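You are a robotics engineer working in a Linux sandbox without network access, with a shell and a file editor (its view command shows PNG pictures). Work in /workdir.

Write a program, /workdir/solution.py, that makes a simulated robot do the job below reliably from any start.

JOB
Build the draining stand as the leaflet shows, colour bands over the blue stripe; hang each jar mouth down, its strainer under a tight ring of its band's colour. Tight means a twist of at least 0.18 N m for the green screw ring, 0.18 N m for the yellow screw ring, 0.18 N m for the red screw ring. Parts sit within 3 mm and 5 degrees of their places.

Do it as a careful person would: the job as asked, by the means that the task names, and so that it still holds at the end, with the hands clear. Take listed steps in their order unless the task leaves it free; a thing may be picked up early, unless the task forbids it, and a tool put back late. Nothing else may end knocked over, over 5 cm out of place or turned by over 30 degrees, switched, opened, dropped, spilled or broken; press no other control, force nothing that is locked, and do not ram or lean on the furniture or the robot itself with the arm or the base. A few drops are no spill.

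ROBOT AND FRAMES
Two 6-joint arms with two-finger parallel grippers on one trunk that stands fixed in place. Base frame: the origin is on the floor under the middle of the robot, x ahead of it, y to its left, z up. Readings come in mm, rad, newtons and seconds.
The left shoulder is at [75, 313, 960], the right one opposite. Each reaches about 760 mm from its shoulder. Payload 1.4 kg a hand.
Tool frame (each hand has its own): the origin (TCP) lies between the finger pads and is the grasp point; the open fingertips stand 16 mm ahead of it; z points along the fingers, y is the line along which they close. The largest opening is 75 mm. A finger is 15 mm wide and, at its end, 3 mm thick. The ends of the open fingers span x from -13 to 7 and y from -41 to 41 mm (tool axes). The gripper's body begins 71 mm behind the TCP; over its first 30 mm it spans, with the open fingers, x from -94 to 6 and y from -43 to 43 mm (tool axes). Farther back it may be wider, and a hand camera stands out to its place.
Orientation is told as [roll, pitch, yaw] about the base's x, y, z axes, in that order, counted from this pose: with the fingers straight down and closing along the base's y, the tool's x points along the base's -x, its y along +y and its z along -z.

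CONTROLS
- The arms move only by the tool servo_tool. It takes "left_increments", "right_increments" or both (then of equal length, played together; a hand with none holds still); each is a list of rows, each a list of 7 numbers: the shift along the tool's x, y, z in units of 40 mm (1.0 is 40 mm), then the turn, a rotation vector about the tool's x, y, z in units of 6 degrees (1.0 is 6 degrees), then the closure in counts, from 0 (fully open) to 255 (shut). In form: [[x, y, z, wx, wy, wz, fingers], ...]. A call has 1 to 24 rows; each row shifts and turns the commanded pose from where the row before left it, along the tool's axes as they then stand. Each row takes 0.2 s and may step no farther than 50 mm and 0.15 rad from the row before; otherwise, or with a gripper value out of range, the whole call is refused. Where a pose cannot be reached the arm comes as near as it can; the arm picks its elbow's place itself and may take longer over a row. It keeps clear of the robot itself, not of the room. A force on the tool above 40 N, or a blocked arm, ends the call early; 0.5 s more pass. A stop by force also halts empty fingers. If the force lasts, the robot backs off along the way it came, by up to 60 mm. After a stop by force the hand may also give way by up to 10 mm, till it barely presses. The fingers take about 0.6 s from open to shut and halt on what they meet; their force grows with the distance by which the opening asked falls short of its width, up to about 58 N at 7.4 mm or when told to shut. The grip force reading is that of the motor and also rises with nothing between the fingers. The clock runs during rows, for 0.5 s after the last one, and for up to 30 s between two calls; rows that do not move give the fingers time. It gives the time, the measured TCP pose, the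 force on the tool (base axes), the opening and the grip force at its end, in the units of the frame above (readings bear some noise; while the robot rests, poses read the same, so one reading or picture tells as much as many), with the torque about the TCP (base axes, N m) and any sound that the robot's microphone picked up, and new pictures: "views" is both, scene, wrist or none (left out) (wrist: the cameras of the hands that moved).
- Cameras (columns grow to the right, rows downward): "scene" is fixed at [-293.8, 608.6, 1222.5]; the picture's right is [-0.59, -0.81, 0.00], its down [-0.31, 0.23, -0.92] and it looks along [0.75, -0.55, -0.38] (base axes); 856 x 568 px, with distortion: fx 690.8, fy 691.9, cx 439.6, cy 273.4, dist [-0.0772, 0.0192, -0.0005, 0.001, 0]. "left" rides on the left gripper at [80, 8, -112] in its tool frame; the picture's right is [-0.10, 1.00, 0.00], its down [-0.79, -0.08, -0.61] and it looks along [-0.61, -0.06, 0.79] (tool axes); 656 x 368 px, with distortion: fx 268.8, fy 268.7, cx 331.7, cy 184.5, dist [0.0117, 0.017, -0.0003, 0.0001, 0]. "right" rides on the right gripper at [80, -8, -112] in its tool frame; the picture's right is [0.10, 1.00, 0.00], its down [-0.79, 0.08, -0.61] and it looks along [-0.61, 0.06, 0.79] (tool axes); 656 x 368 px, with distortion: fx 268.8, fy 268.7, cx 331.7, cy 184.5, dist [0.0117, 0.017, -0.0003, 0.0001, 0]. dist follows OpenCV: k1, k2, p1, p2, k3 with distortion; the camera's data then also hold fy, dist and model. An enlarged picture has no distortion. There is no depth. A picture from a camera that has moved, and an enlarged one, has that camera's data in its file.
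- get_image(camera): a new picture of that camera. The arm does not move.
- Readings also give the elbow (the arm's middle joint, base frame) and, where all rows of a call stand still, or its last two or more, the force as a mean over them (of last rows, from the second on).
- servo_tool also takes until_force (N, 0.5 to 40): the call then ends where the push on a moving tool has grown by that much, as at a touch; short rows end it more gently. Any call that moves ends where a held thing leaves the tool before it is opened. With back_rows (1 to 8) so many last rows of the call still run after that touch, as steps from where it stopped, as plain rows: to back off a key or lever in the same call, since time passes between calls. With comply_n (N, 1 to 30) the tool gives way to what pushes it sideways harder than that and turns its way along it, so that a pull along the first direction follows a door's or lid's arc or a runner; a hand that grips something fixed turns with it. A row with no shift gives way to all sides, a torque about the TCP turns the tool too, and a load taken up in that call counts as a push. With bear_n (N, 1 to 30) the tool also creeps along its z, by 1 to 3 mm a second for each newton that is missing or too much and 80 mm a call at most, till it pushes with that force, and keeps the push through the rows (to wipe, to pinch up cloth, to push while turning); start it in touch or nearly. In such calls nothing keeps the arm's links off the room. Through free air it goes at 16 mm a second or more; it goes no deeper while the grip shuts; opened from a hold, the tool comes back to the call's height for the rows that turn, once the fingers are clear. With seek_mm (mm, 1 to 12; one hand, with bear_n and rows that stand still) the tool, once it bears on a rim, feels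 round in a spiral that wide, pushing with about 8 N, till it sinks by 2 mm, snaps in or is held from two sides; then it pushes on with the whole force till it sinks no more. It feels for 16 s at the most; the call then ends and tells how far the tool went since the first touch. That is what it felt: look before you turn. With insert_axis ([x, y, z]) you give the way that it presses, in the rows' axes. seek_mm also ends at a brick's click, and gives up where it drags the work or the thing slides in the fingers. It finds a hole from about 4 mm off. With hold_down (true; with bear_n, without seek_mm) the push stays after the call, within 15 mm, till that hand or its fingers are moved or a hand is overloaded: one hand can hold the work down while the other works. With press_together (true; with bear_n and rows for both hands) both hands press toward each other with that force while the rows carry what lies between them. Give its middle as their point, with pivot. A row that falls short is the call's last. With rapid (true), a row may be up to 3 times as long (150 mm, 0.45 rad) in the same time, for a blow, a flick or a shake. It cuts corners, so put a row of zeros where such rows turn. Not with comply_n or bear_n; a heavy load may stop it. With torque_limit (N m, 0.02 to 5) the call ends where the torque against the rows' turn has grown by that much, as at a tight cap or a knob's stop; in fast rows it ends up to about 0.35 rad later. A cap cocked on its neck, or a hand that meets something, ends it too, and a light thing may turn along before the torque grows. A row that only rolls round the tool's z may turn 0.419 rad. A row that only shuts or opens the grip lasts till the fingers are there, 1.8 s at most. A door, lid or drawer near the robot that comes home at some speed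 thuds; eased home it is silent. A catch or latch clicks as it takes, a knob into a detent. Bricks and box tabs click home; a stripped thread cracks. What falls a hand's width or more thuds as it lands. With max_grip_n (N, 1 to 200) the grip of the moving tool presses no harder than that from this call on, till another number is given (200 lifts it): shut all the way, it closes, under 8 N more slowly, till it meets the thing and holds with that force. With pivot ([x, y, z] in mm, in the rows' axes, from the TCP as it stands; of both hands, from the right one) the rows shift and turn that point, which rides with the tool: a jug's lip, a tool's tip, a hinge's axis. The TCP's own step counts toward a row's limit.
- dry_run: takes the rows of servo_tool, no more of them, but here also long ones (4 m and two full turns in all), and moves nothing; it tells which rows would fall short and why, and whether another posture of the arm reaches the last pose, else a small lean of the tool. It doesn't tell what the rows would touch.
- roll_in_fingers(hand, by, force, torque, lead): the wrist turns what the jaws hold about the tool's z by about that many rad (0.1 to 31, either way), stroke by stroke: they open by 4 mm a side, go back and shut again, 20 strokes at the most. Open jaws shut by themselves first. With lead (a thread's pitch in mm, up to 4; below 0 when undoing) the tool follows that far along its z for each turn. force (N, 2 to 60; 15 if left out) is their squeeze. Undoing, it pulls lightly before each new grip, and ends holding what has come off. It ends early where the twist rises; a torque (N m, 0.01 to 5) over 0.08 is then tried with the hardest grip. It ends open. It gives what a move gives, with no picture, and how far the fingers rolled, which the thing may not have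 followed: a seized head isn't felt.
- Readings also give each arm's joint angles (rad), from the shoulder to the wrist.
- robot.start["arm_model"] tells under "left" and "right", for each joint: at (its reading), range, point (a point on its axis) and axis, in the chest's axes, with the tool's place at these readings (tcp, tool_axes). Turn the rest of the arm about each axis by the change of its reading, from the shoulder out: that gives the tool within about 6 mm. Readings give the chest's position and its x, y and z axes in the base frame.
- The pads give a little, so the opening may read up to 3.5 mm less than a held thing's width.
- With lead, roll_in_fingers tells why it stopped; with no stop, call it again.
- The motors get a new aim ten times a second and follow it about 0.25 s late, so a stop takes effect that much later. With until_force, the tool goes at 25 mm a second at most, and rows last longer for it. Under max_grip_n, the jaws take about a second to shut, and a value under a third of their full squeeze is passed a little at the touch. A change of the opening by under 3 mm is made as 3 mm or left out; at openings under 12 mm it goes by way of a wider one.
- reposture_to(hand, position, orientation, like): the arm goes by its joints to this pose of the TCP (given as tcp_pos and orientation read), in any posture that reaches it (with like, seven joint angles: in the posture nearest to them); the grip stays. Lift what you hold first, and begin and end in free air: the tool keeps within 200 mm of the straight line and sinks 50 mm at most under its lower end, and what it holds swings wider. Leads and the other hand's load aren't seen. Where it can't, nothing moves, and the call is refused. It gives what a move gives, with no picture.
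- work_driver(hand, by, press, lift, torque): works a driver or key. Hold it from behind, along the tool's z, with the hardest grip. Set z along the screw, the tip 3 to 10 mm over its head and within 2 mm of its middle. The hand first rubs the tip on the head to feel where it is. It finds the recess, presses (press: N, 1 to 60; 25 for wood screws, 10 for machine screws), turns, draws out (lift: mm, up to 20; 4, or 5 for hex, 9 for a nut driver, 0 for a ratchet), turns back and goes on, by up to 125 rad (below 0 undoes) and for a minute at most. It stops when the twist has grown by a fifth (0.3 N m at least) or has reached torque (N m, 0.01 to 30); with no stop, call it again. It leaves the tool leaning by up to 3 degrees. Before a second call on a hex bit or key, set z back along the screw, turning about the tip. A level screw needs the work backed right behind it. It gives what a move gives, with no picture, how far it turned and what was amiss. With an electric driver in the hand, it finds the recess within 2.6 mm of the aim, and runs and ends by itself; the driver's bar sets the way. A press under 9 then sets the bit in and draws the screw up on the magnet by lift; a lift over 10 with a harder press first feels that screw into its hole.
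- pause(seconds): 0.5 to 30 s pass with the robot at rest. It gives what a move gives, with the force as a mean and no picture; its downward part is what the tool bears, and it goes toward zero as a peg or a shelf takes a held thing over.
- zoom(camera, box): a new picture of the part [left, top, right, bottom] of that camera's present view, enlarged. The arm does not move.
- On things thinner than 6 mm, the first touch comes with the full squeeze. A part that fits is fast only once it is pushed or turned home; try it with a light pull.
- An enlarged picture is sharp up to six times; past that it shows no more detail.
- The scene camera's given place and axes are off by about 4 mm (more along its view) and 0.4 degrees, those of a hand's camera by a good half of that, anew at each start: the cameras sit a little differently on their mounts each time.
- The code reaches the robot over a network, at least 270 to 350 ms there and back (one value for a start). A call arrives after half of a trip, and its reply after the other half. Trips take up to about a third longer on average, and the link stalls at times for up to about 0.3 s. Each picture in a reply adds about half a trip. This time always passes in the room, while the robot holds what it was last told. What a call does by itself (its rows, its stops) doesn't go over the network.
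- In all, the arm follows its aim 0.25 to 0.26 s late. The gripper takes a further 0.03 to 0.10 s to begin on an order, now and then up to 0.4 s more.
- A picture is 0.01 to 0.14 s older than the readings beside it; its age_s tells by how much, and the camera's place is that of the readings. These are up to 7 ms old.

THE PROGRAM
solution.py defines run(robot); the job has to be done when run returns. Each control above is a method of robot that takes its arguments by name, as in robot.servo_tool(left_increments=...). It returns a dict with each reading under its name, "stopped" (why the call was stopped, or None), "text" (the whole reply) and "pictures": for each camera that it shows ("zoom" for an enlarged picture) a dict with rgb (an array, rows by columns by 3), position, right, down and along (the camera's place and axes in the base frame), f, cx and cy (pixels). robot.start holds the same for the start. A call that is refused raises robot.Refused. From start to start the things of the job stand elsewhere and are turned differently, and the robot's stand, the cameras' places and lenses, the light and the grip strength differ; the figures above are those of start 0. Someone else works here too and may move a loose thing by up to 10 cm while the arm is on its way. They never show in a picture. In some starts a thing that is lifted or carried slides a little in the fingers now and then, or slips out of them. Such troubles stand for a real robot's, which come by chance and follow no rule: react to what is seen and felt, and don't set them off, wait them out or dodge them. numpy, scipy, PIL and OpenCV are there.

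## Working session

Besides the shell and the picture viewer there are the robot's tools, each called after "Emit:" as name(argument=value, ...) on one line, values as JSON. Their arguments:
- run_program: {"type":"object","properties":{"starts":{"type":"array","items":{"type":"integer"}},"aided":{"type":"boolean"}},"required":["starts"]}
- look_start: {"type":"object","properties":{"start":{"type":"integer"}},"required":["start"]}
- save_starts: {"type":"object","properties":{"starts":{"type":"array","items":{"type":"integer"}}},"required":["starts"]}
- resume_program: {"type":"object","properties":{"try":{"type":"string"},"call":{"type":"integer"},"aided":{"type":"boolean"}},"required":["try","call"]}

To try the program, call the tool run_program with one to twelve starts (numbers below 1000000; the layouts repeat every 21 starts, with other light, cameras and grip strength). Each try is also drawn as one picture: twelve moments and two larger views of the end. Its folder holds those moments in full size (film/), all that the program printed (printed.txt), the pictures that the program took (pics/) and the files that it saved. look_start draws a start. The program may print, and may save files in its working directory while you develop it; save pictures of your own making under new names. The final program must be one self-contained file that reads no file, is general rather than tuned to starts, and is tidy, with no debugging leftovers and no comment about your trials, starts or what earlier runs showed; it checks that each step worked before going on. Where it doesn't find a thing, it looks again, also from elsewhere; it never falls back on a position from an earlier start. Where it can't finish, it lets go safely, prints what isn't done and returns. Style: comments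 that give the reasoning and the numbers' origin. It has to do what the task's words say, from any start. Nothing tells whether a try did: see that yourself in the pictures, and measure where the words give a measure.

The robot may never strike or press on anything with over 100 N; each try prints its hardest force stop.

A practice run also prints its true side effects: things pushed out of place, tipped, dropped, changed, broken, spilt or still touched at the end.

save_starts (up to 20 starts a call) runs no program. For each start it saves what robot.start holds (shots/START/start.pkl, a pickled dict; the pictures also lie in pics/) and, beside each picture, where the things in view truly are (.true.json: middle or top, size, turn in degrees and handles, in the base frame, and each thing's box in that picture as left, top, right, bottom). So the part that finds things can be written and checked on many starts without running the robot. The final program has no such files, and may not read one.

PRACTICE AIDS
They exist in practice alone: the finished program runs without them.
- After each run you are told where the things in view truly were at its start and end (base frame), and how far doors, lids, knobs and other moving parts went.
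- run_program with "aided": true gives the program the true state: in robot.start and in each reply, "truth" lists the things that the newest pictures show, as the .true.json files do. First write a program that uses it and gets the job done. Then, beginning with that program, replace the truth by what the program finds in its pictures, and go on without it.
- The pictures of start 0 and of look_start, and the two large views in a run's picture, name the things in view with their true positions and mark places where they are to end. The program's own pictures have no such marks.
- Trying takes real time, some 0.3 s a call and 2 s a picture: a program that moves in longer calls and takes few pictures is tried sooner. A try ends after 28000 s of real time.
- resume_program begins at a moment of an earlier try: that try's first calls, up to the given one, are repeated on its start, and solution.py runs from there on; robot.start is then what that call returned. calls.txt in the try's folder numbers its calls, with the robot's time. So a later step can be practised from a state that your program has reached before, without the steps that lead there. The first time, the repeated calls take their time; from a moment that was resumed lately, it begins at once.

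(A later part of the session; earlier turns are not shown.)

```bash
cd /workdir/dev/src; cat 10_geometry.py 20_kinematics.py 30_shapes.py
```

```text
import itertools

import cv2
import numpy as np
from scipy.sparse.csgraph import dijkstra
from scipy.spatial import ConvexHull
from scipy.spatial.transform import Rotation

cv2.setNumThreads(1)

# ----------------------------------------------------------------------------------------------------------------
# Geometry. Lengths are mm and angles rad. A pose is a 4 x 4 matrix; most helpers take stacks of them as well.
# ----------------------------------------------------------------------------------------------------------------

DEG = np.pi / 180
X, Y, UP = np.eye(3)
DOWN = np.diag([-1.0, 1.0, -1.0])  # the tool's axes at orientation [0, 0, 0]


def norm(v):
    return np.sqrt((np.asarray(v, float) ** 2).sum(-1))


def unit(v):
    return v / (norm(v)[..., None] + 1e-12)


def cross(a, b):
    a, b = np.asarray(a), np.asarray(b)
    return a[..., [1, 2, 0]] * b[..., [2, 0, 1]] - a[..., [2, 0, 1]] * b[..., [1, 2, 0]]


def pose(place=(0, 0, 0), axes=np.eye(3)):
    place = np.asarray(place, float)
    T = np.zeros(np.broadcast_shapes(place.shape[:-1], axes.shape[:-2]) + (4, 4))
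    T[..., :3, :3], T[..., :3, 3], T[..., 3, 3] = axes, place, 1
    return T


def turn(axis, angle):
    """The pose that turns about axis 0, 1 or 2."""
    angle = np.asarray(angle, float)
    i, j = (axis + 1) % 3, (axis + 2) % 3
    T = np.zeros(angle.shape + (4, 4))
    T[..., axis, axis] = T[..., 3, 3] = 1
    T[..., i, i] = T[..., j, j] = np.cos(angle)
    T[..., j, i], T[..., i, j] = np.sin(angle), -np.sin(angle)
    return T


def rotation(vector):
    return Rotation.from_rotvec(vector).as_matrix()


def rotation_vector(R):
    return Rotation.from_matrix(R).as_rotvec()


def inverse(T):
    R = np.swapaxes(T[..., :3, :3], -1, -2)
    return pose(-(R @ T[..., :3, 3:])[..., 0], R)


def carry(T, points):
    """Points (n x 3) given in the frame T, told in the frame that T is given in."""
    return points @ np.swapaxes(T[..., :3, :3], -1, -2) + T[..., None, :3, 3]


def local(T, points):
    """The reverse of carry, for one pose."""
    return (points - T[:3, 3]) @ T[:3, :3]


def shifted(T, by):
    T = T.copy()
    T[..., :3, 3] += by
    return T


def nudged(T, change):
    """T shifted by change[:3] and turned about its own origin by change[3:], both in the outer axes."""
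    return pose(T[..., :3, 3] + change[..., :3], rotation(change[..., 3:]) @ T[..., :3, :3])


def difference(A, B):
    """The change that takes A to B."""
    turned = rotation_vector(B[..., :3, :3] @ np.swapaxes(A[..., :3, :3], -1, -2))
    return np.concatenate([B[..., :3, 3] - A[..., :3, 3], turned], -1)


def angle_between(a, b):
    return np.arctan2(norm(cross(a, b)), (a * b).sum(-1))


def swung(T, axis):
    """T turned about its origin by the least angle that lays its z along the given axis."""
    return nudged(T, np.r_[0, 0, 0, unit(cross(T[:3, 2], axis)) * angle_between(T[:3, 2], axis)])


def grid(*values):
    """All combinations of the values, as one flat array for each."""
    return [g.ravel() for g in np.meshgrid(*[np.asarray(v, float) for v in values], indexing="ij")]


# ----------------------------------------------------------------------------------------------------------------
# The arm in closed form. The lengths and ranges are those of robot.start["arm_model"]; the six angles are counted
# so that both arms share one formula (all zero: upper arm, forearm and tool point straight up).
# ----------------------------------------------------------------------------------------------------------------

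HANDS = ("left", "right")
FOOT = {"left": np.array([60.0, 300.0, 960.0]), "right": np.array([60.0, -300.0, 960.0])}
SHOULDER, UPPER_ARM, FOREARM, WRIST, TOOL = (20, 0, 0), 264.0, (-60, 0, 245), 74.0, (44, 0, 166.3)
# The ranges, less a margin. The elbow stays 20 degrees short of stretched, where it would lose its hold on the reach.
LOWEST = np.array([-120, -85, 34, -85, -82, -115]) * DEG
HIGHEST = np.array([120, 115, 170, 85, 82, 115]) * DEG


def links(angles):
    """The frames of upper arm, forearm, wrist and tool, from the arm's foot."""
    a = np.moveaxis(angles, -1, 0)
    upper = turn(2, a[0]) @ pose(SHOULDER) @ turn(1, a[1])
    fore = upper @ pose(UPPER_ARM * UP) @ turn(1, a[2])
    wrist = fore @ pose(FOREARM) @ turn(1, a[3])
    return upper, fore, wrist, wrist @ pose(WRIST * UP) @ turn(0, a[4]) @ turn(2, a[5]) @ pose(TOOL)


def solve_angles(T):
    """The elbow-up angles that put the tool at T (from the foot); not-a-number where it is out of reach."""
    centre = T[..., :3, 3] - T[..., :3, :3] @ np.array(TOOL)
    heading = np.arctan2(centre[..., 1], centre[..., 0])
    M = turn(2, -heading) @ T
    pitch = np.arctan2(M[..., 0, 2], M[..., 2, 2]) % (2 * np.pi)
    out = norm(centre[..., :2]) - SHOULDER[0] - WRIST * np.sin(pitch)
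    up = centre[..., 2] - WRIST * np.cos(pitch)
    fore = norm(FOREARM)
    cosine = (out ** 2 + up ** 2 - UPPER_ARM ** 2 - fore ** 2) / (2 * UPPER_ARM * fore)
    bend = np.arccos(np.where(np.abs(cosine) < 1, cosine, np.nan))
    lift = np.arctan2(out, up) - np.arctan2(fore * np.sin(bend), UPPER_ARM + fore * cosine)
    elbow = bend + np.arctan2(-FOREARM[0], FOREARM[2])
    return np.stack([heading, lift, elbow, pitch - lift - elbow, -np.arcsin(np.clip(M[..., 1, 2], -1, 1)),
                     np.arctan2(M[..., 1, 0], M[..., 1, 1])], -1)


def leeway(angles):
    """How far the angles keep from the ends of their ranges (rad); below zero where they can't be taken."""
    return np.nan_to_num(np.minimum(angles - LOWEST, HIGHEST - angles).min(-1), nan=-9.0)


def levers(angles):
    """The lever (m) that the hand's weight has about each joint."""
    upper, fore, wrist, tool = links(angles)
    hand = carry(tool, np.array([[-40.0, 0, -120]]))[..., 0, :]
    joints = [(upper, 1), (fore, 1), (wrist, 1), (wrist @ pose(WRIST * UP), 0)]
    arms = [cross(F[..., :3, k], hand - F[..., :3, 3])[..., 2] / -1000 for F, k in joints]
    return np.stack([0 * arms[0], *arms, 0 * arms[0]], -1)


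def read_pose(reply, hand):
    return pose(reply[hand + "_tcp_pos"], Rotation.from_euler("xyz", reply[hand + "_orientation"]).as_matrix() @ DOWN)


def read_angles(reply, hand):
    return solve_angles(shifted(read_pose(reply, hand), -FOOT[hand]))


# ----------------------------------------------------------------------------------------------------------------
# Shapes. One model of each part serves to find it, to tell what it hides and to keep clear of it. The outer sizes
# are the parts' own; the finer ones (chamfers, slots, necks) were measured in enlarged pictures.
# ----------------------------------------------------------------------------------------------------------------

TABLE = 735.0  # height of the table top; the calibration puts the arms' feet where this holds
BOARD = 10.0  # thickness of the two blue boards
SOCKET_X, SOCKET_TOP, SOCKET_FLOOR, DISH_FLOOR = 124.0, 23.0, 4.5, 3.0
LEG_HALF, LEG_SHOULDER = 40.5, 26.5  # from the leg's middle to its ends, and to the shoulder that bears the bar
BAR_HALF = 4.0
HOLES, BANDS = (-74.0, 0.0, 74.0), ("green", "yellow", "red")  # the holes' places along the bar; the bands' colours
JAR_HALF, JAR_RADIUS, JAR_SHOULDER, NECK_RADIUS = 51.0, 28.0, 33.0, 19.0
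STRAINER_HALF, FLANGE = 6.5, 2.0
RING_HALF, RING_LIP = 8.0, 3.0
MESH_TOP = JAR_HALF + FLANGE  # heights over a jar's middle: of its strainer's top, and of its tight ring's middle
RING_HOME = MESH_TOP + RING_LIP - RING_HALF


class Convex:
    """A convex body, less the convex holes that are cut through it."""

    def __init__(self, corners, holes=()):
        self.corners = np.asarray(corners, float)
        planes = np.unique(ConvexHull(self.corners).equations.round(6), axis=0)
        self.normals, self.offsets, self.holes = planes[:, :3].T, planes[:, 3], holes

    def distance(self, points):
        """Below zero inside; outside it is never more than the true distance."""
        d = (points @ self.normals + self.offsets).max(-1)
        for hole in self.holes:
            d = np.maximum(d, -hole.distance(points))
        return d

    def span(self, eye, rays):
        """Where the lines eye + t * rays enter and leave the body."""
        slope = rays @ self.normals
        t = -(eye @ self.normals + self.offsets) / np.where(np.abs(slope) < 1e-9, 1e-9, slope)
        return np.where(slope < -1e-9, t, -1e9).max(-1), np.where(slope >= -1e-9, t, 1e9).min(-1)

    def hides(self, eye, points, skin):
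        """Whether more than skin mm of the body lie between the eye and each point."""
        length = norm(points - eye)
        rays = (points - eye) / length[:, None]
        enter, leave = self.span(eye, rays)
        enter, leave = np.maximum(enter, 0), np.minimum(leave, length)
        depth = leave - enter
        for hole in self.holes:
            a, b = hole.span(eye, rays)
            depth -= np.maximum(np.minimum(b, leave) - np.maximum(a, enter), 0)
        return depth > skin


def box(a, b, z0, z1, x=0.0, y=0.0, holes=()):
    return Convex(list(itertools.product((x - a, x + a), (y - b, y + b), (z0, z1))), holes)


def drum(radius, z0, z1, x=0.0, holes=()):
    return Convex(np.vstack([circle(radius, z, 20, x)[:, :3] for z in (z0, z1)]), holes)


def line(a, b, step=5.0, margin=1.5):
    """Points along an edge, each followed by the edge's direction."""
    a, b = np.array(a, float), np.array(b, float)
    length = norm(b - a)
    count = max(1, round((length - 2 * margin) / step))
    along = margin + (np.arange(count) + 0.5) / count * (length - 2 * margin)
    return np.c_[a + along[:, None] * unit(b - a), np.tile(unit(b - a), (count, 1))]


def rectangle(a, b, z, x=0.0, y=0.0, **spacing):
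    corners = [(x - a, y - b, z), (x + a, y - b, z), (x + a, y + b, z), (x - a, y + b, z)]
    return np.vstack([line(p, q, **spacing) for p, q in zip(corners, corners[1:] + corners[:1])])


def uprights(a, b, z0, z1, x=0.0, **spacing):
    return np.vstack([line((x + i * a, j * b, z0), (x + i * a, j * b, z1), **spacing) for i in (-1, 1) for j in (-1, 1)])


def circle(radius, z, count=32, x=0.0):
    a = np.arange(count) * 2 * np.pi / count
    return np.c_[x + radius * np.cos(a), radius * np.sin(a), z + 0 * a, -np.sin(a), np.cos(a), 0 * a]


class Rest:
    """One way to lie: turned by so many quarter turns about x or y, with the origin at this height. level is the
    height at which its cross-section is easiest to see, and it looks the same again after a spin of period.
    A part is only ever put down in a steady way."""

    def __init__(self, about, quarters, height, level, period, steady=False):
        self.pose = shifted(turn(about, quarters * np.pi / 2), height * UP)
        self.level, self.period, self.steady = level, period * DEG, steady


class Shape:
    """bodies: its solid. edges: its sharp edges. sides: (radius, z0, z1) of its round walls, whose outline depends
    on where the eye is. rests: the ways in which it can lie on a level top, the usual one first. coloured, opaque:
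    how many of the bodies, if not all, show its colour, and hide its own far edges."""

    def __init__(self, bodies, edges=(), sides=(), rests=(), coloured=None, opaque=None):
        self.bodies, self.sides, self.rests = bodies, sides, rests
        self.coloured, self.opaque = bodies[:coloured], bodies[:opaque]
        self.edges = np.vstack([np.zeros((0, 6)), *edges])
        self.corners = np.vstack([body.corners for body in bodies])
        self.radius = norm(self.corners).max()
        self.round = bool(sides)

    def distance(self, points):
        return np.min([body.distance(points) for body in self.bodies], axis=0)

    def hides(self, eye, points, skin=0.8):
        return np.any([body.hides(eye, points, skin) for body in self.bodies], axis=0)

    def filling(self):
        """Points some 12 mm apart that stand for the solid when it is carried."""
        low, high = self.corners.min(0), self.corners.max(0)
        points = np.c_[tuple(grid(*[np.linspace(a, b, 2 + int((b - a) / 14)) for a, b in zip(low, high)]))]
        return np.vstack([self.corners[::2], points[np.abs(self.distance(points) + 1) < 3]])

    def outline(self, eye):
        edges = [self.edges]
        for radius, z0, z1 in self.sides:
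            if norm(eye[:2]) > 1.1 * radius:
                for a in np.arctan2(eye[1], eye[0]) + np.array([-1, 1]) * np.arccos(radius / norm(eye[:2])):
                    x, y = radius * np.cos(a), radius * np.sin(a)
                    edges.append(line((x, y, z0), (x, y, z1), step=max(2.0, (z1 - z0) / 14), margin=0.5))
        return np.vstack(edges)


ENDS = (-SOCKET_X, SOCKET_X)
LEAFLET = np.array([(x, y, z) for x in (-210, 210) for y, z in ((-96, 6), (51.5, 263.5), (-40, 6))])
# A jar is clear, with walls 2.5 mm thick. Its inner edges show best, and its colour only within them.
JAR_INSIDE, JAR_NECK = drum(25.8, -48.5, 30.5), drum(NECK_RADIUS, 30, JAR_HALF)
JAR_BODY = drum(JAR_RADIUS, -JAR_HALF, JAR_SHOULDER)
JAR_RIMS = [circle(r, z) for r, z in ((JAR_RADIUS, -JAR_HALF), (25.4, -48), (25.4, 30), (JAR_RADIUS, JAR_SHOULDER))]
JAR_WALLS = [(JAR_RADIUS, -JAR_HALF, JAR_SHOULDER), (25.4, -48, 30)]
STANDING, LYING = Rest(0, 0, JAR_HALF, 45, 0, True), Rest(0, 1, JAR_RADIUS, JAR_RADIUS, 360, True)
SHAPES = {
    "trunk": Shape([box(215, 450, 0, 895, -85), drum(60, 0, 2000)]),  # the robot's own platform and mast
    "board": Shape(
        [box(135, 150, BOARD - 1.5, BOARD), box(135, 150, 0, BOARD)], [rectangle(135, 150, BOARD, step=10, margin=5)],
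        rests=[Rest(0, 0, 0, 9.5, 180)], coloured=1),
    "leaflet": Shape(  # an A3 card that leans back by 30 degrees on a prop
        [Convex(LEAFLET), Convex([(x, y, z) for x in (-208, 208) for y, z in ((-80, 0), (96, 0), (56, 255))])],
        [line(*LEAFLET[list(ends)], step=12) for ends in ((0, 3), (0, 1), (3, 4), (1, 4))],
        rests=[Rest(2, -1.5, 0, 6.5, 90)], coloured=1),  # it faces the robot
    "holder": Shape([box(11, 30.5, 0, 12)]),
    "cloth": Shape([box(105, 52, 0, 55)], rests=[Rest(0, 0, 0, 15, 180)]),
    "dish": Shape(
        [box(141, 54, 0, 13.7, holes=[box(136.7, 49.7, DISH_FLOOR, 99)])]
        + [box(10.3, 30.3, 0, SOCKET_TOP, x, holes=[box(6.4, 26.4, DISH_FLOOR, 99, x)]) for x in ENDS],
        [rectangle(a, b, z, step=7, margin=10) for a, b, z in ((141, 54, 13.7), (136.7, 49.7, 13.7), (141, 54, 0))]
        + [rectangle(a, b, SOCKET_TOP, x, step=3, margin=2) for x in ENDS for a, b in ((10.3, 30.3), (6.4, 26.4))],
        rests=[Rest(0, 0, 0, 2.5, 180)]),
    "leg": Shape(
        [box(5, 25, -LEG_HALF, LEG_SHOULDER), box(5, 14, LEG_SHOULDER, 37.5), box(3.5, 12, 37.5, LEG_HALF)],
        [uprights(5, 25, -LEG_HALF, LEG_SHOULDER, step=4), uprights(5, 14, LEG_SHOULDER, 37.5, step=3, margin=1),
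         rectangle(3.5, 12, LEG_HALF, step=3), rectangle(5, 25, -LEG_HALF, step=3)]
        + [rectangle(5, 5.5, LEG_SHOULDER, y=y, step=3) for y in (-19.5, 19.5)],
        rests=[Rest(0, 0, LEG_HALF, 45, 180), Rest(1, 1, 5, 9, 360, True), Rest(0, 1, 25, 30, 360)]),
    "bar": Shape(
        [box(138, 37, -BAR_HALF, BAR_HALF, holes=[drum(24.6, -99, 99, x) for x in HOLES]
             + [box(5.7, 14.8, -99, 99, x) for x in ENDS])],
        [rectangle(138, 37, z, step=7) for z in (-BAR_HALF, BAR_HALF)]
        + [circle(24.5, BAR_HALF, 28, x) for x in HOLES]
        + [rectangle(5.7, 14.8, BAR_HALF, x, step=3) for x in ENDS],
        rests=[Rest(0, 0, 20, 23, 180), Rest(0, 0, BAR_HALF, 7, 180, True)]),  # it comes on trestles, 16 mm high
    "ring": Shape(
        [drum(23, -RING_HALF, 5.5, holes=[drum(19.5, -9, 5)]), drum(21.8, 5, RING_HALF, holes=[drum(14.7, 4, 9)])],
        [circle(14.5, RING_HALF), circle(21.8, RING_HALF), circle(23, -RING_HALF), circle(19.5, -RING_HALF)],
        [(23, -RING_HALF, 5)], [Rest(0, 0, RING_HALF, 14, 0, True), Rest(0, 2, RING_HALF, 2, 0), Rest(0, 1, 23, 38, 360)]),
    "strainer": Shape(
        [drum(19, STRAINER_HALF - FLANGE, STRAINER_HALF), drum(15.9, -5.2, STRAINER_HALF - FLANGE),
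         drum(14.5, -STRAINER_HALF, 0)],
        [circle(19, STRAINER_HALF), circle(19, STRAINER_HALF - FLANGE), circle(14, STRAINER_HALF),
         circle(14.5, -STRAINER_HALF)], [(15.9, -5, 4)],
        [Rest(0, 0, STRAINER_HALF, 12, 0, True), Rest(0, 2, STRAINER_HALF, 1.5, 0)],
        coloured=1),  # the plug mirrors whatever it stands on
    "jar": Shape(
        [JAR_INSIDE, JAR_NECK, JAR_BODY],
        JAR_RIMS + [circle(NECK_RADIUS, JAR_HALF), circle(17.1, JAR_HALF), circle(17, 30, 20)],
        JAR_WALLS + [(NECK_RADIUS, JAR_SHOULDER + 2, JAR_HALF)],
        [STANDING, LYING, Rest(0, 2, JAR_HALF, 57, 0)], coloured=2, opaque=0),
    "capped jar": Shape(
        [drum(23, RING_HOME - 8, RING_HOME + 5.5), drum(21.8, RING_HOME + 5, RING_HOME + 8), JAR_BODY, JAR_NECK],
        JAR_RIMS + [circle(r, RING_HOME + z) for r, z in ((14.5, RING_HALF), (21.8, RING_HALF), (23, -RING_HALF))],
        JAR_WALLS + [(23, RING_HOME - 8, RING_HOME + 5)],
        [STANDING, LYING, Rest(0, 2, RING_HOME + RING_HALF, 57, 0)], coloured=2, opaque=2),
}

# The hand, in the tool's frame. A finger is a plate with a straight front edge (x = 7) and a back edge that flares
# toward the root; it thickens from 3 mm at the tip. Each row holds z, the back edge's x and the thickness.
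FINGER = np.array([(17, -2, 3), (10, -8, 3.2), (2, -14, 3.6), (-8, -23, 6), (-18, -33, 9), (-30, -47, 13),
                   (-39, -68, 16), (-46, -97, 19), (-60, -97, 20)])
WIDEST = 75.0


def finger_balls():
    balls = []
    for z, back, thick in FINGER[:-1]:
        r = thick / 2
        for x in np.linspace(back + r, 7 - r, 2 + int((7 - back - 2 * r) / max(2.2 * r, 6))):
            balls.append((x, r, z - r * (z > 16), r + 0.3))
    return np.array(balls)


FINGER_BALLS = finger_balls()
HAND_BALLS = np.array(
    [(x, y, -68, 15) for x in (-82, -57, -32, -7) for y in (-32, 0, 32)]  # the plate that the fingers run on
    + [(-88, 0, -92, 17), (-44, 0, -98, 33), (-44, 0, -132, 33), (-44, 0, -166, 36)]  # the motors behind it
    + [(x, 0, -120, 8) for x in (-5, 12, 29, 46, 63)] + [(89, -5, -120, 18), (89, 5, -120, 18)])  # stick and camera
LINK_BALLS = (np.array([(0, 0, z, 45) for z in (-5, 60, 130, 200, 264)]),
              np.array([(-60, 0, z, 38) for z in (50, 105, 160, 215)]),
              np.array([(0, 0, 0, 40), (-35, 0, 25, 38), (-55, 0, 64, 36), (-82, 0, 64, 36)]))


def hand_balls(tools, widths):
    """Centres and radii of balls that fill the hand, for tool poses with their openings."""
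    balls = np.vstack([FINGER_BALLS, FINGER_BALLS * [1, -1, 1, 1], HAND_BALLS])
    sides = np.repeat([0.5, -0.5, 0], [len(FINGER_BALLS), len(FINGER_BALLS), len(HAND_BALLS)])
    apart = np.asarray(widths)[..., None] * tools[..., :3, 1]
    return carry(tools, balls[:, :3]) + sides[:, None] * apart[..., None, :], balls[:, 3]


def hand_shape(width, spare):
    """What of the hand its own camera can see, grown by spare mm."""
    bodies = [box(55 + spare, 62 + spare, -110, -50 + spare, -45)]
    for side, rows in itertools.product((-1, 1), (FINGER[:6], FINGER[5:])):
        bodies.append(Convex([(x, side * (width / 2 + y), z + spare * (z > 16)) for z, back, thick in rows
                              for x in (back - spare, 7 + spare) for y in (-spare / 3, thick + spare)]))
    return Shape(bodies)
```

```bash
cd /workdir/dev/src; cat 40_arm.py 50_pictures.py 60_estimate.py
```

```text
# ----------------------------------------------------------------------------------------------------------------
# Where the hands truly are. The readings come from the motors, so they miss the joints' zero errors, how the arm
# stands on its foot, how it bends under its own weight and the play in its gears. The pictures tell these.
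# ----------------------------------------------------------------------------------------------------------------

ZEROS, STAND, MOUNT, BEND = slice(0, 6), slice(6, 12), slice(12, 18), slice(18, 24)
# What to expect of them, and within how much: the hand is 2 to 6 degrees and some mm off, the camera's mount 2 mm
# and 0.2 degrees. The bend is in rad for each metre of the hand's lever; light wrists give most.
USUAL_ERRORS = np.r_[np.zeros(18), np.array([0, 1.6, -0.6, 4.7, 8.5, 0]) * DEG]
ERROR_SPREAD = np.r_[np.array([0.7, 1, 1, 3, 2.5, 4]) * DEG, 10, 6, 8, np.array([0.4, 1.2, 0.3]) * DEG,
                     2.2, 2.2, 2.2, [0.25 * DEG] * 3, np.array([0.01, 0.6, 0.7, 1, 2.5, 0.01]) * DEG]
PLAY = np.array([0.1, 0.02, 0.02, 0.0, 0.05, 0.05]) * DEG  # how far each link trails its motor
STICKING = np.array([0.12, 0.25, 0.1, 0.1, 0.14, 0.13]) * DEG  # how far each motor trails its aim
STIFFNESS = np.array([80, 90, 90, 9, 10, 10.0])  # N m for each rad by which a motor is kept from its aim
WOBBLE_SPREAD = np.r_[[0.6] * 3, [0.12 * DEG] * 3]  # what all of this leaves unexplained in any one posture


class Arm:
    """What is known of one arm: its errors, what it was last told and what it last read."""

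    def __init__(self, hand, start):
        self.hand, self.errors = hand, USUAL_ERRORS.copy()
        self.angles = read_angles(start, hand)
        self.aim = self.angles.copy()
        self.closure, self.width = 0.0, start[hand + "_grip_width"]
        self.first_picture = start["pictures"][hand]
        self.lens = inverse(read_pose(start, hand)) @ camera_pose(self.first_picture)
        self.held, self.held_width = None, 0.0
        self.white = np.zeros(3)
        self.wobble = np.zeros(6)
        self.force, self.torque = np.zeros(3), np.zeros(3)

    def frames(self, angles, errors=None):
        """Where the links truly are at these readings."""
        e = self.errors if errors is None else errors
        foot = nudged(pose(FOOT[self.hand]), e[..., STAND])
        return [foot @ F for F in links(angles + e[..., ZEROS] + e[..., BEND] * levers(angles))]

    def tool_at(self, angles):
        return self.frames(angles)[3]

    def angles_for(self, T):
        """The readings at which the tool truly is at T."""
        foot = nudged(pose(FOOT[self.hand]), self.errors[STAND])
        angles = solve_angles(inverse(foot) @ T) - self.errors[ZEROS]
        return angles - self.errors[BEND] * levers(angles)

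    def link_angles(self):
        """The readings, less the play: a link trails its motor on the side away from where the motor pulls."""
        return self.angles - PLAY * np.tanh((self.aim - self.angles) / 0.002)

    def tool(self):
        return nudged(self.tool_at(self.link_angles()), self.wobble)

    def balls(self, angles, width, loaded=False):
        """Centres and radii of balls that fill the arm, from the shoulder out, then its hand and what that holds."""
        *frames, tool = self.frames(angles)
        sets = [(carry(F, balls[:, :3]), balls[:, 3]) for F, balls in zip(frames, LINK_BALLS)] + [hand_balls(tool, width)]
        if loaded and self.held:
            points = carry(self.held.pose, self.held.shape.filling())
            sets.append((carry(tool, points), np.ones(len(points))))
        return np.concatenate([centres for centres, _ in sets], -2), np.concatenate([radii for _, radii in sets])


def lead_for(angles, force):
    """How far beyond the angles the aims must lie for the tool to push with this force (N) and no other."""
    ahead = links(angles[..., None, :] + 1e-3 * np.eye(6))[3][..., :3, 3] - links(angles)[3][..., None, :3, 3]
    return ahead @ force / STIFFNESS


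class Stance:
    """An arm at the moment of a picture, with the wobble that it had just then."""

    def __init__(self, arm):
        self.arm, self.angles, self.width = arm, arm.link_angles(), arm.width
        self.wobble = np.zeros(6)
        self.balls = arm.balls(self.angles, self.width)
        self.own_hand = hand_shape(self.width, 3.0)
        self.update()

    def update(self):
        """Works out the tool's pose, and how it changes with the arm's errors and the wobble."""
        step = 1e-5
        errors = self.arm.errors + np.vstack([np.zeros(len(ERROR_SPREAD)), step * np.eye(len(ERROR_SPREAD))])
        tools = nudged(self.arm.frames(self.angles, errors)[3], self.wobble)
        cameras = tools @ self.arm.lens @ nudged(np.eye(4), errors[:, MOUNT])
        self.tool, self.camera = tools[0], cameras[0]
        self.tool_slope = np.c_[difference(tools[0], tools[1:]).T / step, np.eye(6)]
        self.camera_slope = np.c_[difference(cameras[0], cameras[1:]).T / step,
                                  moved_to(self.camera[:3, 3] - self.tool[:3, 3])]


def moved_to(lever):
    """Turns a small change of pose at one point of a body into that at the point lever away from it."""
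    M = np.eye(6)
    M[:3, 3:] = cross(np.eye(3), lever).T
    return M


def camera_pose(picture):
    axes = Rotation.from_matrix(np.array([picture["right"], picture["down"], picture["along"]]).T).as_matrix()
    return pose(picture["position"], axes)


# ----------------------------------------------------------------------------------------------------------------
# Pictures.
# ----------------------------------------------------------------------------------------------------------------


def ramp(value, zero, one):
    return np.clip((value - zero) / (one - zero), 0, 1)


def tints(rgb):
    """Brightness, warmth (red over blue) and greenness, as logarithms, so that shade changes only the first."""
    r, g, b = np.moveaxis(np.log(rgb.astype(np.float32) + 4), -1, 0)
    return np.stack([np.maximum(np.maximum(r, g), b), r - b, g - (r + b) / 2], -1)


def white_of(pictures):
    """A camera's tints for white, from the brightest nearly colourless pixels: dish, leaflet and walls."""
    t = np.vstack([tints(cv2.resize(p["rgb"], None, fx=0.25, fy=0.25, interpolation=cv2.INTER_AREA)).reshape(-1, 3)
                   for p in pictures])
    t = t[(np.abs(t[:, 1] - 0.07) < 0.27) & (np.abs(t[:, 2]) < 0.12)]
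    return np.median(t[t[:, 0] > np.percentile(t[:, 0], 85)], 0)


# How well a pixel fits each colour, from its brightness v, warmth w and greenness g against white. The limits lie
# half way between the materials: (w, g) is about (0.45, 0.05) for the table, (0.8, 0.16) for the wooden parts,
# (-0.23, 0.04) for the boards, (-0.1, 0.11) for the jars and (-0.05, -0.01) for the strainers' steel.
COLOURS = {
    "lit": lambda v, w, g: np.maximum(ramp(v, -1.6, -1.25), ramp(np.hypot(w, 2 * g), 0.5, 0.8) * ramp(v, -2.2, -1.8)),
    "table": lambda v, w, g: ramp(w, 0.18, 0.28) * ramp(w, 0.72, 0.62) * ramp(np.abs(g - 0.05), 0.07, 0.045),
    "blue": lambda v, w, g: ramp(w, -0.08, -0.16) * ramp(g, 0.085, 0.06),
    "white": lambda v, w, g: ramp(np.abs(w - 0.03), 0.19, 0.1) * ramp(np.abs(g), 0.065, 0.035) * ramp(v, -1.1, -0.7),
    "steel": lambda v, w, g: ramp(np.abs(w + 0.02), 0.15, 0.09) * ramp(g, 0.028, 0.008) * ramp(g, -0.08, -0.05),
    "jade": lambda v, w, g: ramp(g - 0.2 * np.maximum(w, 0), 0.05, 0.08) * ramp(w, 0.35, 0.25) * ramp(g, 0.3, 0.22),
    "wood": lambda v, w, g: ramp(w, 0.5, 0.68) * ramp(g, 0.085, 0.125) * ramp(g - 0.27 * w, 0.03, -0.02),
    "green": lambda v, w, g: ramp(g - 0.25 * np.maximum(w, 0), 0.22, 0.4) * ramp(w, 0.6, 0.4),
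    "yellow": lambda v, w, g: ramp(w, 0.6, 0.9) * ramp(g - 0.25 * w, 0.0, 0.07),
    "red": lambda v, w, g: ramp(g, -0.1, -0.3),
}


class View:
    """One picture, with both arms as they stood when it was taken."""

    def __init__(self, picture, hand, stances):
        self.stances, self.stance = stances, stances[hand]
        self.other = stances[HANDS[1 - HANDS.index(hand)]]
        self.image = cv2.GaussianBlur(picture["rgb"], (0, 0), 0.7)
        self.size = np.array(self.image.shape[1::-1])
        self.focal = np.array([picture["f"], picture.get("fy", picture["f"])])
        self.centre = np.array([picture["cx"], picture["cy"]])
        self.lens = picture.get("dist", np.zeros(5))
        self.maps = {}

    @property
    def camera(self):
        return self.stance.camera

    def project(self, points):
        p = local(self.camera, points)
        x, y = np.moveaxis(p[..., :2] / np.maximum(p[..., 2:], 1), -1, 0)
        k1, k2, p1, p2 = self.lens[:4]
        r2 = np.minimum(x * x + y * y, 4)
        k = 1 + k1 * r2 + k2 * r2 * r2
        return np.stack([x * k + 2 * p1 * x * y + p2 * (r2 + 2 * x * x),
                         y * k + 2 * p2 * x * y + p1 * (r2 + 2 * y * y)], -1) * self.focal + self.centre

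    def within(self, pixels, border=3):
        return ((pixels > border) & (pixels < self.size - 1 - border)).all(-1)

    def colour(self, name):
        if name not in self.maps:
            t = tints(cv2.GaussianBlur(self.image, (0, 0), 0.7)) - self.stance.arm.white.astype(np.float32)
            v, w, g = np.moveaxis(t, -1, 0)
            shade = 1 - 0.35 * np.clip(v, -1.5, 0)  # the cameras' tone curve makes colours stronger in the shade
            fit = COLOURS[name](v, w / shade, g / shade)
            self.maps[name] = (fit * (self.past_hands() if name == "lit" else self.colour("lit"))).astype(np.uint8)
        return self.maps[name]

    def past_hands(self):
        """A mask that is 255 where neither hand nor arm covers the picture."""
        mask = np.full(self.image.shape[:2], 255, np.uint8)
        for body in self.stance.own_hand.bodies:
            self.blank(mask, carry(self.stance.tool, body.corners))
        centres, radii = self.other.balls
        depths = local(self.camera, centres)[:, 2]
        for pixel, depth, radius in zip(self.project(centres), depths, radii):
            if depth > 60 and np.abs(pixel).max() < 1e4:
                cv2.circle(mask, pixel.astype(int).tolist(), int(self.focal[0] * (radius + 2) / depth), 0, -1)
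        return mask

    def blank(self, mask, corners):
        if local(self.camera, corners)[:, 2].min() > -60:
            pixels = np.clip(self.project(corners), -1e4, 1e4)
            cv2.fillConvexPoly(mask, cv2.convexHull(pixels.astype(np.int32)), 0)

    def sample(self, pixels, colour=None, screens=()):
        """The picture, or how well it fits a colour (0 to 1), at an array of pixels. Where one of the screens shows,
        nothing fits."""
        source = self.image if colour is None else self.colour(colour)
        for screen in screens:
            source = source.copy()
            self.blank(source, carry(screen.pose, screen.shape.corners))
        values = cv2.remap(source, pixels.astype(np.float32), None, cv2.INTER_LINEAR, borderMode=cv2.BORDER_REPLICATE)
        return values / np.float32(1 if colour is None else 255)

    def hands_hide(self, points):
        eye = self.camera[:3, 3]
        tool = self.stance.tool
        return self.stance.own_hand.hides(local(tool, eye), local(tool, points), 0.1) | behind(self.other.balls, eye, points)


def behind(balls, eye, points):
    centres, radii = balls
    length = norm(points - eye)[:, None]
    along = (points - eye) / length @ (centres - eye).T
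    aside = norm(centres - eye) ** 2 - along ** 2
    return ((aside < (radii + 3) ** 2) & (along > 0) & (along < length + 5)).any(1)


class Thing:
    """A thing on the table or in a hand. Its pose is told in the base frame, or in the tool's frame of its holder."""

    def __init__(self, kind, T, colour=None, holder=None):
        self.kind, self.pose, self.colour, self.holder = kind, T, colour, holder

    @property
    def shape(self):
        return SHAPES[self.kind]

    def copy(self):
        return Thing(self.kind, self.pose, self.colour, self.holder)

    def seen_from(self, view):
        return self.pose if self.holder is None else view.stances[self.holder.hand].tool @ self.pose

    def place(self):
        return self.pose if self.holder is None else self.holder.tool() @ self.pose

    def distance(self, points):
        return self.shape.distance(local(self.place(), points))


def hidden_by(things, view, points):
    """Which points lie behind one of the things or behind a hand."""
    eye = view.camera[:3, 3]
    hidden = view.hands_hide(points)
    length = norm(points - eye)
    rays = (points - eye) / length[:, None]
    for thing in things:
        T = thing.seen_from(view)
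        along = np.clip(rays @ (T[:3, 3] - eye), 0, length)
        near = ~hidden & (norm(eye + along[:, None] * rays - T[:3, 3]) < thing.shape.radius)
        if near.any():
            hidden[near] = thing.shape.hides(local(T, eye), local(T, points[near]), 1.5)
    return hidden


class Sighting:
    """The edges of one thing that one view should show, and where it does show them."""

    def __init__(self, view, thing, others):
        self.view, self.thing = view, thing
        T = thing.seen_from(view)
        eye = local(T, view.camera[:3, 3])
        edges = thing.shape.outline(eye)
        edges = edges[view.within(view.project(carry(T, edges[:, :3])))]
        # A point is on the outline where the sight line just beside it misses the thing; that tells its inner side.
        self.side = np.zeros(len(edges))
        if len(edges):
            points = edges[:, :3]
            beside = unit(cross(points - eye, edges[:, 3:])) * 1.2
            hits = [np.any([body.hides(eye, 2 * (points + k * beside) - eye, 0) for body in thing.shape.coloured], 0)
                    for k in (1, -1)]
            keep = ~hidden_by([other for other in others if other is not thing], view, carry(T, points))
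            for body in thing.shape.opaque:
                keep &= ~body.hides(eye, points, 0.8)
            edges, self.side = edges[keep], (1.0 * hits[0] - hits[1])[keep]
        self.edges = edges
        self.weight = np.zeros(len(edges))

    def locate(self):
        """The points in the base frame and in the picture, and the picture's direction across each edge."""
        T = self.thing.seen_from(self.view)
        points, along = carry(T, self.edges[:, :3]), self.edges[:, 3:] @ T[:3, :3].T
        beside = unit(cross(points - self.view.camera[:3, 3], along))
        pixels, ahead, across = self.view.project(np.stack([points, points + 0.1 * along, points + 0.1 * beside]))
        tangent = unit(ahead - pixels)
        normal = np.c_[-tangent[:, 1], tangent[:, 0]]
        scale = 10 * ((across - pixels) * normal).sum(1)
        return points, pixels, normal * np.sign(scale)[:, None], beside * np.abs(scale)[:, None]

    def axes(self):
        """Turns a change of the thing's pose, which for a held thing is told in the tool's axes, into the base's."""
        holder = self.thing.holder
        return np.kron(np.eye(2), self.view.stances[holder.hand].tool[:3, :3] if holder else np.eye(3))

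    def search(self, reach, by_colour):
        """Looks up to reach mm across each edge: for where the thing's colour ends, or else for any sharp step."""
        _, pixels, normal, slope = self.locate()
        self.reach = reach = max(3.0 if by_colour else 2.0, reach * np.median(norm(slope)))
        step = max(0.5, reach / 12)
        offsets = np.arange(-reach - 2 * step, reach + 2.1 * step, step)
        track = pixels[:, None] + normal[:, None] * offsets[:, None]
        if by_colour:
            fit = self.view.sample(track, self.thing.colour) - 0.5 * self.view.sample(track, "lit")
            gain = np.cumsum(fit * -self.side[:, None], 1)
            gain -= 0.02 * np.abs(offsets) / step
            best = np.clip(gain.argmax(1), 1, len(offsets) - 2)
            rows = np.arange(len(best))
            clear = np.minimum(gain[rows, best] - gain[rows, np.maximum(best - 3, 0)],
                               gain[rows, best] - gain[rows, np.minimum(best + 3, len(offsets) - 1)])
            found, self.weight = offsets[best] + step / 2, ramp(clear, 0.15, 0.6) * np.abs(self.side)
        else:
            tangent = np.c_[-normal[:, 1], normal[:, 0]][:, None]
            profile = sum(self.view.sample(track + k * tangent) for k in (-1.5, 0, 1.5)) / 3
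            slope = norm(profile[:, 2:] - profile[:, :-2]) / (2 * step)
            left, middle, right = slope[:, :-2], slope[:, 1:-1], slope[:, 2:]
            merit = ((middle >= left) & (middle >= right)) * np.sqrt(middle) * np.exp(-(offsets[2:-2] / reach) ** 2)
            at = np.arange(len(merit)), merit.argmax(1)
            bend = np.minimum(left[at] - 2 * middle[at] + right[at], -1e-6)
            found = offsets[2:-2][at[1]] + step * np.clip(0.5 * (left[at] - right[at]) / bend, -0.5, 0.5)
            self.weight = ramp(middle[at], 2.5, 8) * (merit[at] > 0)
        self.targets = pixels + normal * found[:, None]

    def equations(self, share, doubt):
        """Normal equations for a change of the thing's pose against the camera. Points that are off by more than
        this share of the reach count less and less; doubt is the error that all the points may have in common."""
        tolerance = share * self.reach
        points, pixels, normal, slope = self.locate()
        miss = ((self.targets - pixels) * normal).sum(1)
        rows = np.c_[slope, cross(points - self.thing.seen_from(self.view)[:3, 3], slope)]
        weight = self.weight / (1 + (miss / tolerance) ** 2) ** 2 / (2 * tolerance) ** 2
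        H = rows.T @ (rows * weight[:, None])
        # Distance shows only in the apparent size, and the model's size is true to some 0.3 mm.
        sight = np.r_[points.mean(0) - self.view.camera[:3, 3], 0, 0, 0] * 0.3 / self.thing.shape.radius
        damp = np.linalg.inv(np.eye(6) + H @ (np.diag(doubt ** 2) + np.outer(sight, sight)))
        return damp @ H, damp @ (rows.T @ (weight * miss))

    def steps(self, uncertainty, reach=30):
        """How sharply the picture changes at each of some places across each edge, and by how many of these places
        the edge shifts with a change of the thing's pose."""
        points, pixels, normal, slope = self.locate()
        rows = np.c_[slope, cross(points - self.thing.seen_from(self.view)[:3, 3], slope)] @ self.axes()
        step = max(0.8, np.median(norm(rows * uncertainty)) / 9)
        profile = self.view.sample(pixels[:, None] + normal[:, None] * step * np.arange(-reach - 1, reach + 2)[:, None])
        return np.sqrt(ramp(norm(profile[:, 2:] - profile[:, :-2]), 4, 90)).astype(np.float32), rows / step

    def misses(self):
        _, pixels, normal, _ = self.locate()
        return np.where(self.weight > 0.3, np.abs(((self.targets - pixels) * normal).sum(1)), 99)

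    def contrast(self):
        """For each point of the outline, how much more of the thing's colour lies just inside than just outside."""
        _, pixels, normal, slope = self.locate()
        inward = normal * (self.side * np.clip(2 * norm(slope), 2, 8))[:, None]
        track = np.stack([pixels + inward, pixels - inward], 1)
        colour, lit = self.view.sample(track, self.thing.colour), self.view.sample(track, "lit")
        return (colour[:, 0] - colour[:, 1])[(self.side != 0) & (lit[:, 0] > 0.5)]


# ----------------------------------------------------------------------------------------------------------------
# One joint estimate of both arms' errors and of all the things' poses, with its covariance.
# ----------------------------------------------------------------------------------------------------------------


def spread(shift, height, tilt, spin):
    """How uncertain a pose is: sideways and in height (mm), in tilt and about the upright (degrees)."""
    return np.array([shift, shift, height, tilt * DEG, tilt * DEG, spin * DEG])


MODEL_DOUBT = spread(0.15, 0.15, 0.1, 0.1)  # a model's edges are no truer than this, however many are seen


def sightings(views, things, others):
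    found = []
    for view, thing in itertools.product(views, things):
        centre = local(view.camera, thing.seen_from(view)[:3, 3])
        edge = np.abs(centre[:2] / max(centre[2], 1) * view.focal + view.centre - view.size / 2) - view.size / 2
        if centre[2] > 0 and edge.max() * centre[2] / view.focal[0] < 2 * thing.shape.radius:
            found.append(Sighting(view, thing, others))
    return [s for s in found if len(s.edges) >= 6]


def searches(views, things, others, rounds):
    """Looks for the things' edges again and again. Each round is (reach in mm, whether to go by colour)."""
    for number, (reach, by_colour) in enumerate(rounds):
        if number % 2 == 0:
            seen = sightings(views, things, others)
        for sighting in seen:
            sighting.search(reach, by_colour)
        yield seen


class Estimate:
    def __init__(self, arms):
        self.arms, self.things = arms, []
        self.covariance = np.diag(np.tile(ERROR_SPREAD, 2) ** 2)
        self.head_start = np.concatenate([arms[hand].errors - USUAL_ERRORS for hand in HANDS])

    def block(self, owner):
        size = len(ERROR_SPREAD)
        if isinstance(owner, Arm):
            return HANDS.index(owner.hand) * size + np.arange(size)
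        return 2 * size + 6 * self.things.index(owner) + np.arange(6)

    def all(self, kind):
        return [thing for thing in self.things if thing.kind == kind]

    def add(self, thing, uncertainty):
        """Takes a thing in, or starts afresh with one that has been moved."""
        if thing not in self.things:
            self.things.append(thing)
            self.covariance = np.pad(self.covariance, (0, 6))
        block = self.block(thing)
        self.covariance[block, :] = self.covariance[:, block] = 0
        self.loosen(thing, uncertainty)

    def loosen(self, owner, uncertainty):
        block = self.block(owner)
        self.covariance[block, block] += uncertainty ** 2

    def remove(self, thing):
        block = self.block(thing)
        self.covariance = np.delete(np.delete(self.covariance, block, 0), block, 1)
        self.things.remove(thing)

    def adjust(self, views, rounds):
        """Fits everything to what the views show. rounds yields, one after the other, lists of their sightings."""
        stances = list({id(s): s for view in views for s in view.stances.values()}.values())
        kept = len(self.covariance)
        prior = np.zeros((kept + 6 * len(stances),) * 2)
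        prior[:kept, :kept] = np.linalg.inv(self.covariance)
        prior[kept:, kept:] = np.diag(np.tile(WOBBLE_SPREAD, len(stances)) ** -2.0)
        offset = np.concatenate([np.zeros(kept)] + [s.wobble for s in stances])
        offset[:len(self.head_start)], self.head_start = self.head_start, ()
        columns = {id(s): np.r_[self.block(s.arm), kept + 6 * i + np.arange(6)] for i, s in enumerate(stances)}
        H = prior
        for stance in stances:
            stance.update()
        for seen in rounds:
            for share in (1 / 2, 1 / 3):
                H, pull = prior.copy(), -prior @ offset
                for sighting in seen:
                    slope = self.slope(sighting, columns, len(prior))
                    used = np.flatnonzero(slope.any(0))
                    H6, pull6 = sighting.equations(share, MODEL_DOUBT)
                    H[np.ix_(used, used)] += slope[:, used].T @ H6 @ slope[:, used]
                    pull[used] += slope[:, used].T @ pull6
                change = np.linalg.solve(H, pull)
                offset += change
                for arm in self.arms.values():
                    arm.errors = arm.errors + change[self.block(arm)]
                for thing in self.things:
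                    thing.pose = nudged(thing.pose, change[self.block(thing)])
                for stance in stances:
                    stance.wobble = offset[columns[id(stance)][-6:]]
                    stance.update()
        self.covariance = np.linalg.inv(H)[:kept, :kept]

    def slope(self, sighting, columns, size):
        """How the thing moves against the camera with each unknown."""
        view, thing = sighting.view, sighting.thing
        centre = thing.seen_from(view)[:3, 3]
        slope = np.zeros((6, size))
        slope[:, columns[id(view.stance)]] = -moved_to(centre - view.stance.camera[:3, 3]) @ view.stance.camera_slope
        slope[:, self.block(thing)] = sighting.axes()
        if thing.holder:
            stance = view.stances[thing.holder.hand]
            slope[:, columns[id(stance)]] += moved_to(centre - stance.tool[:3, 3]) @ stance.tool_slope
        slope[np.abs(slope) < 1e-7] = 0
        return slope
```

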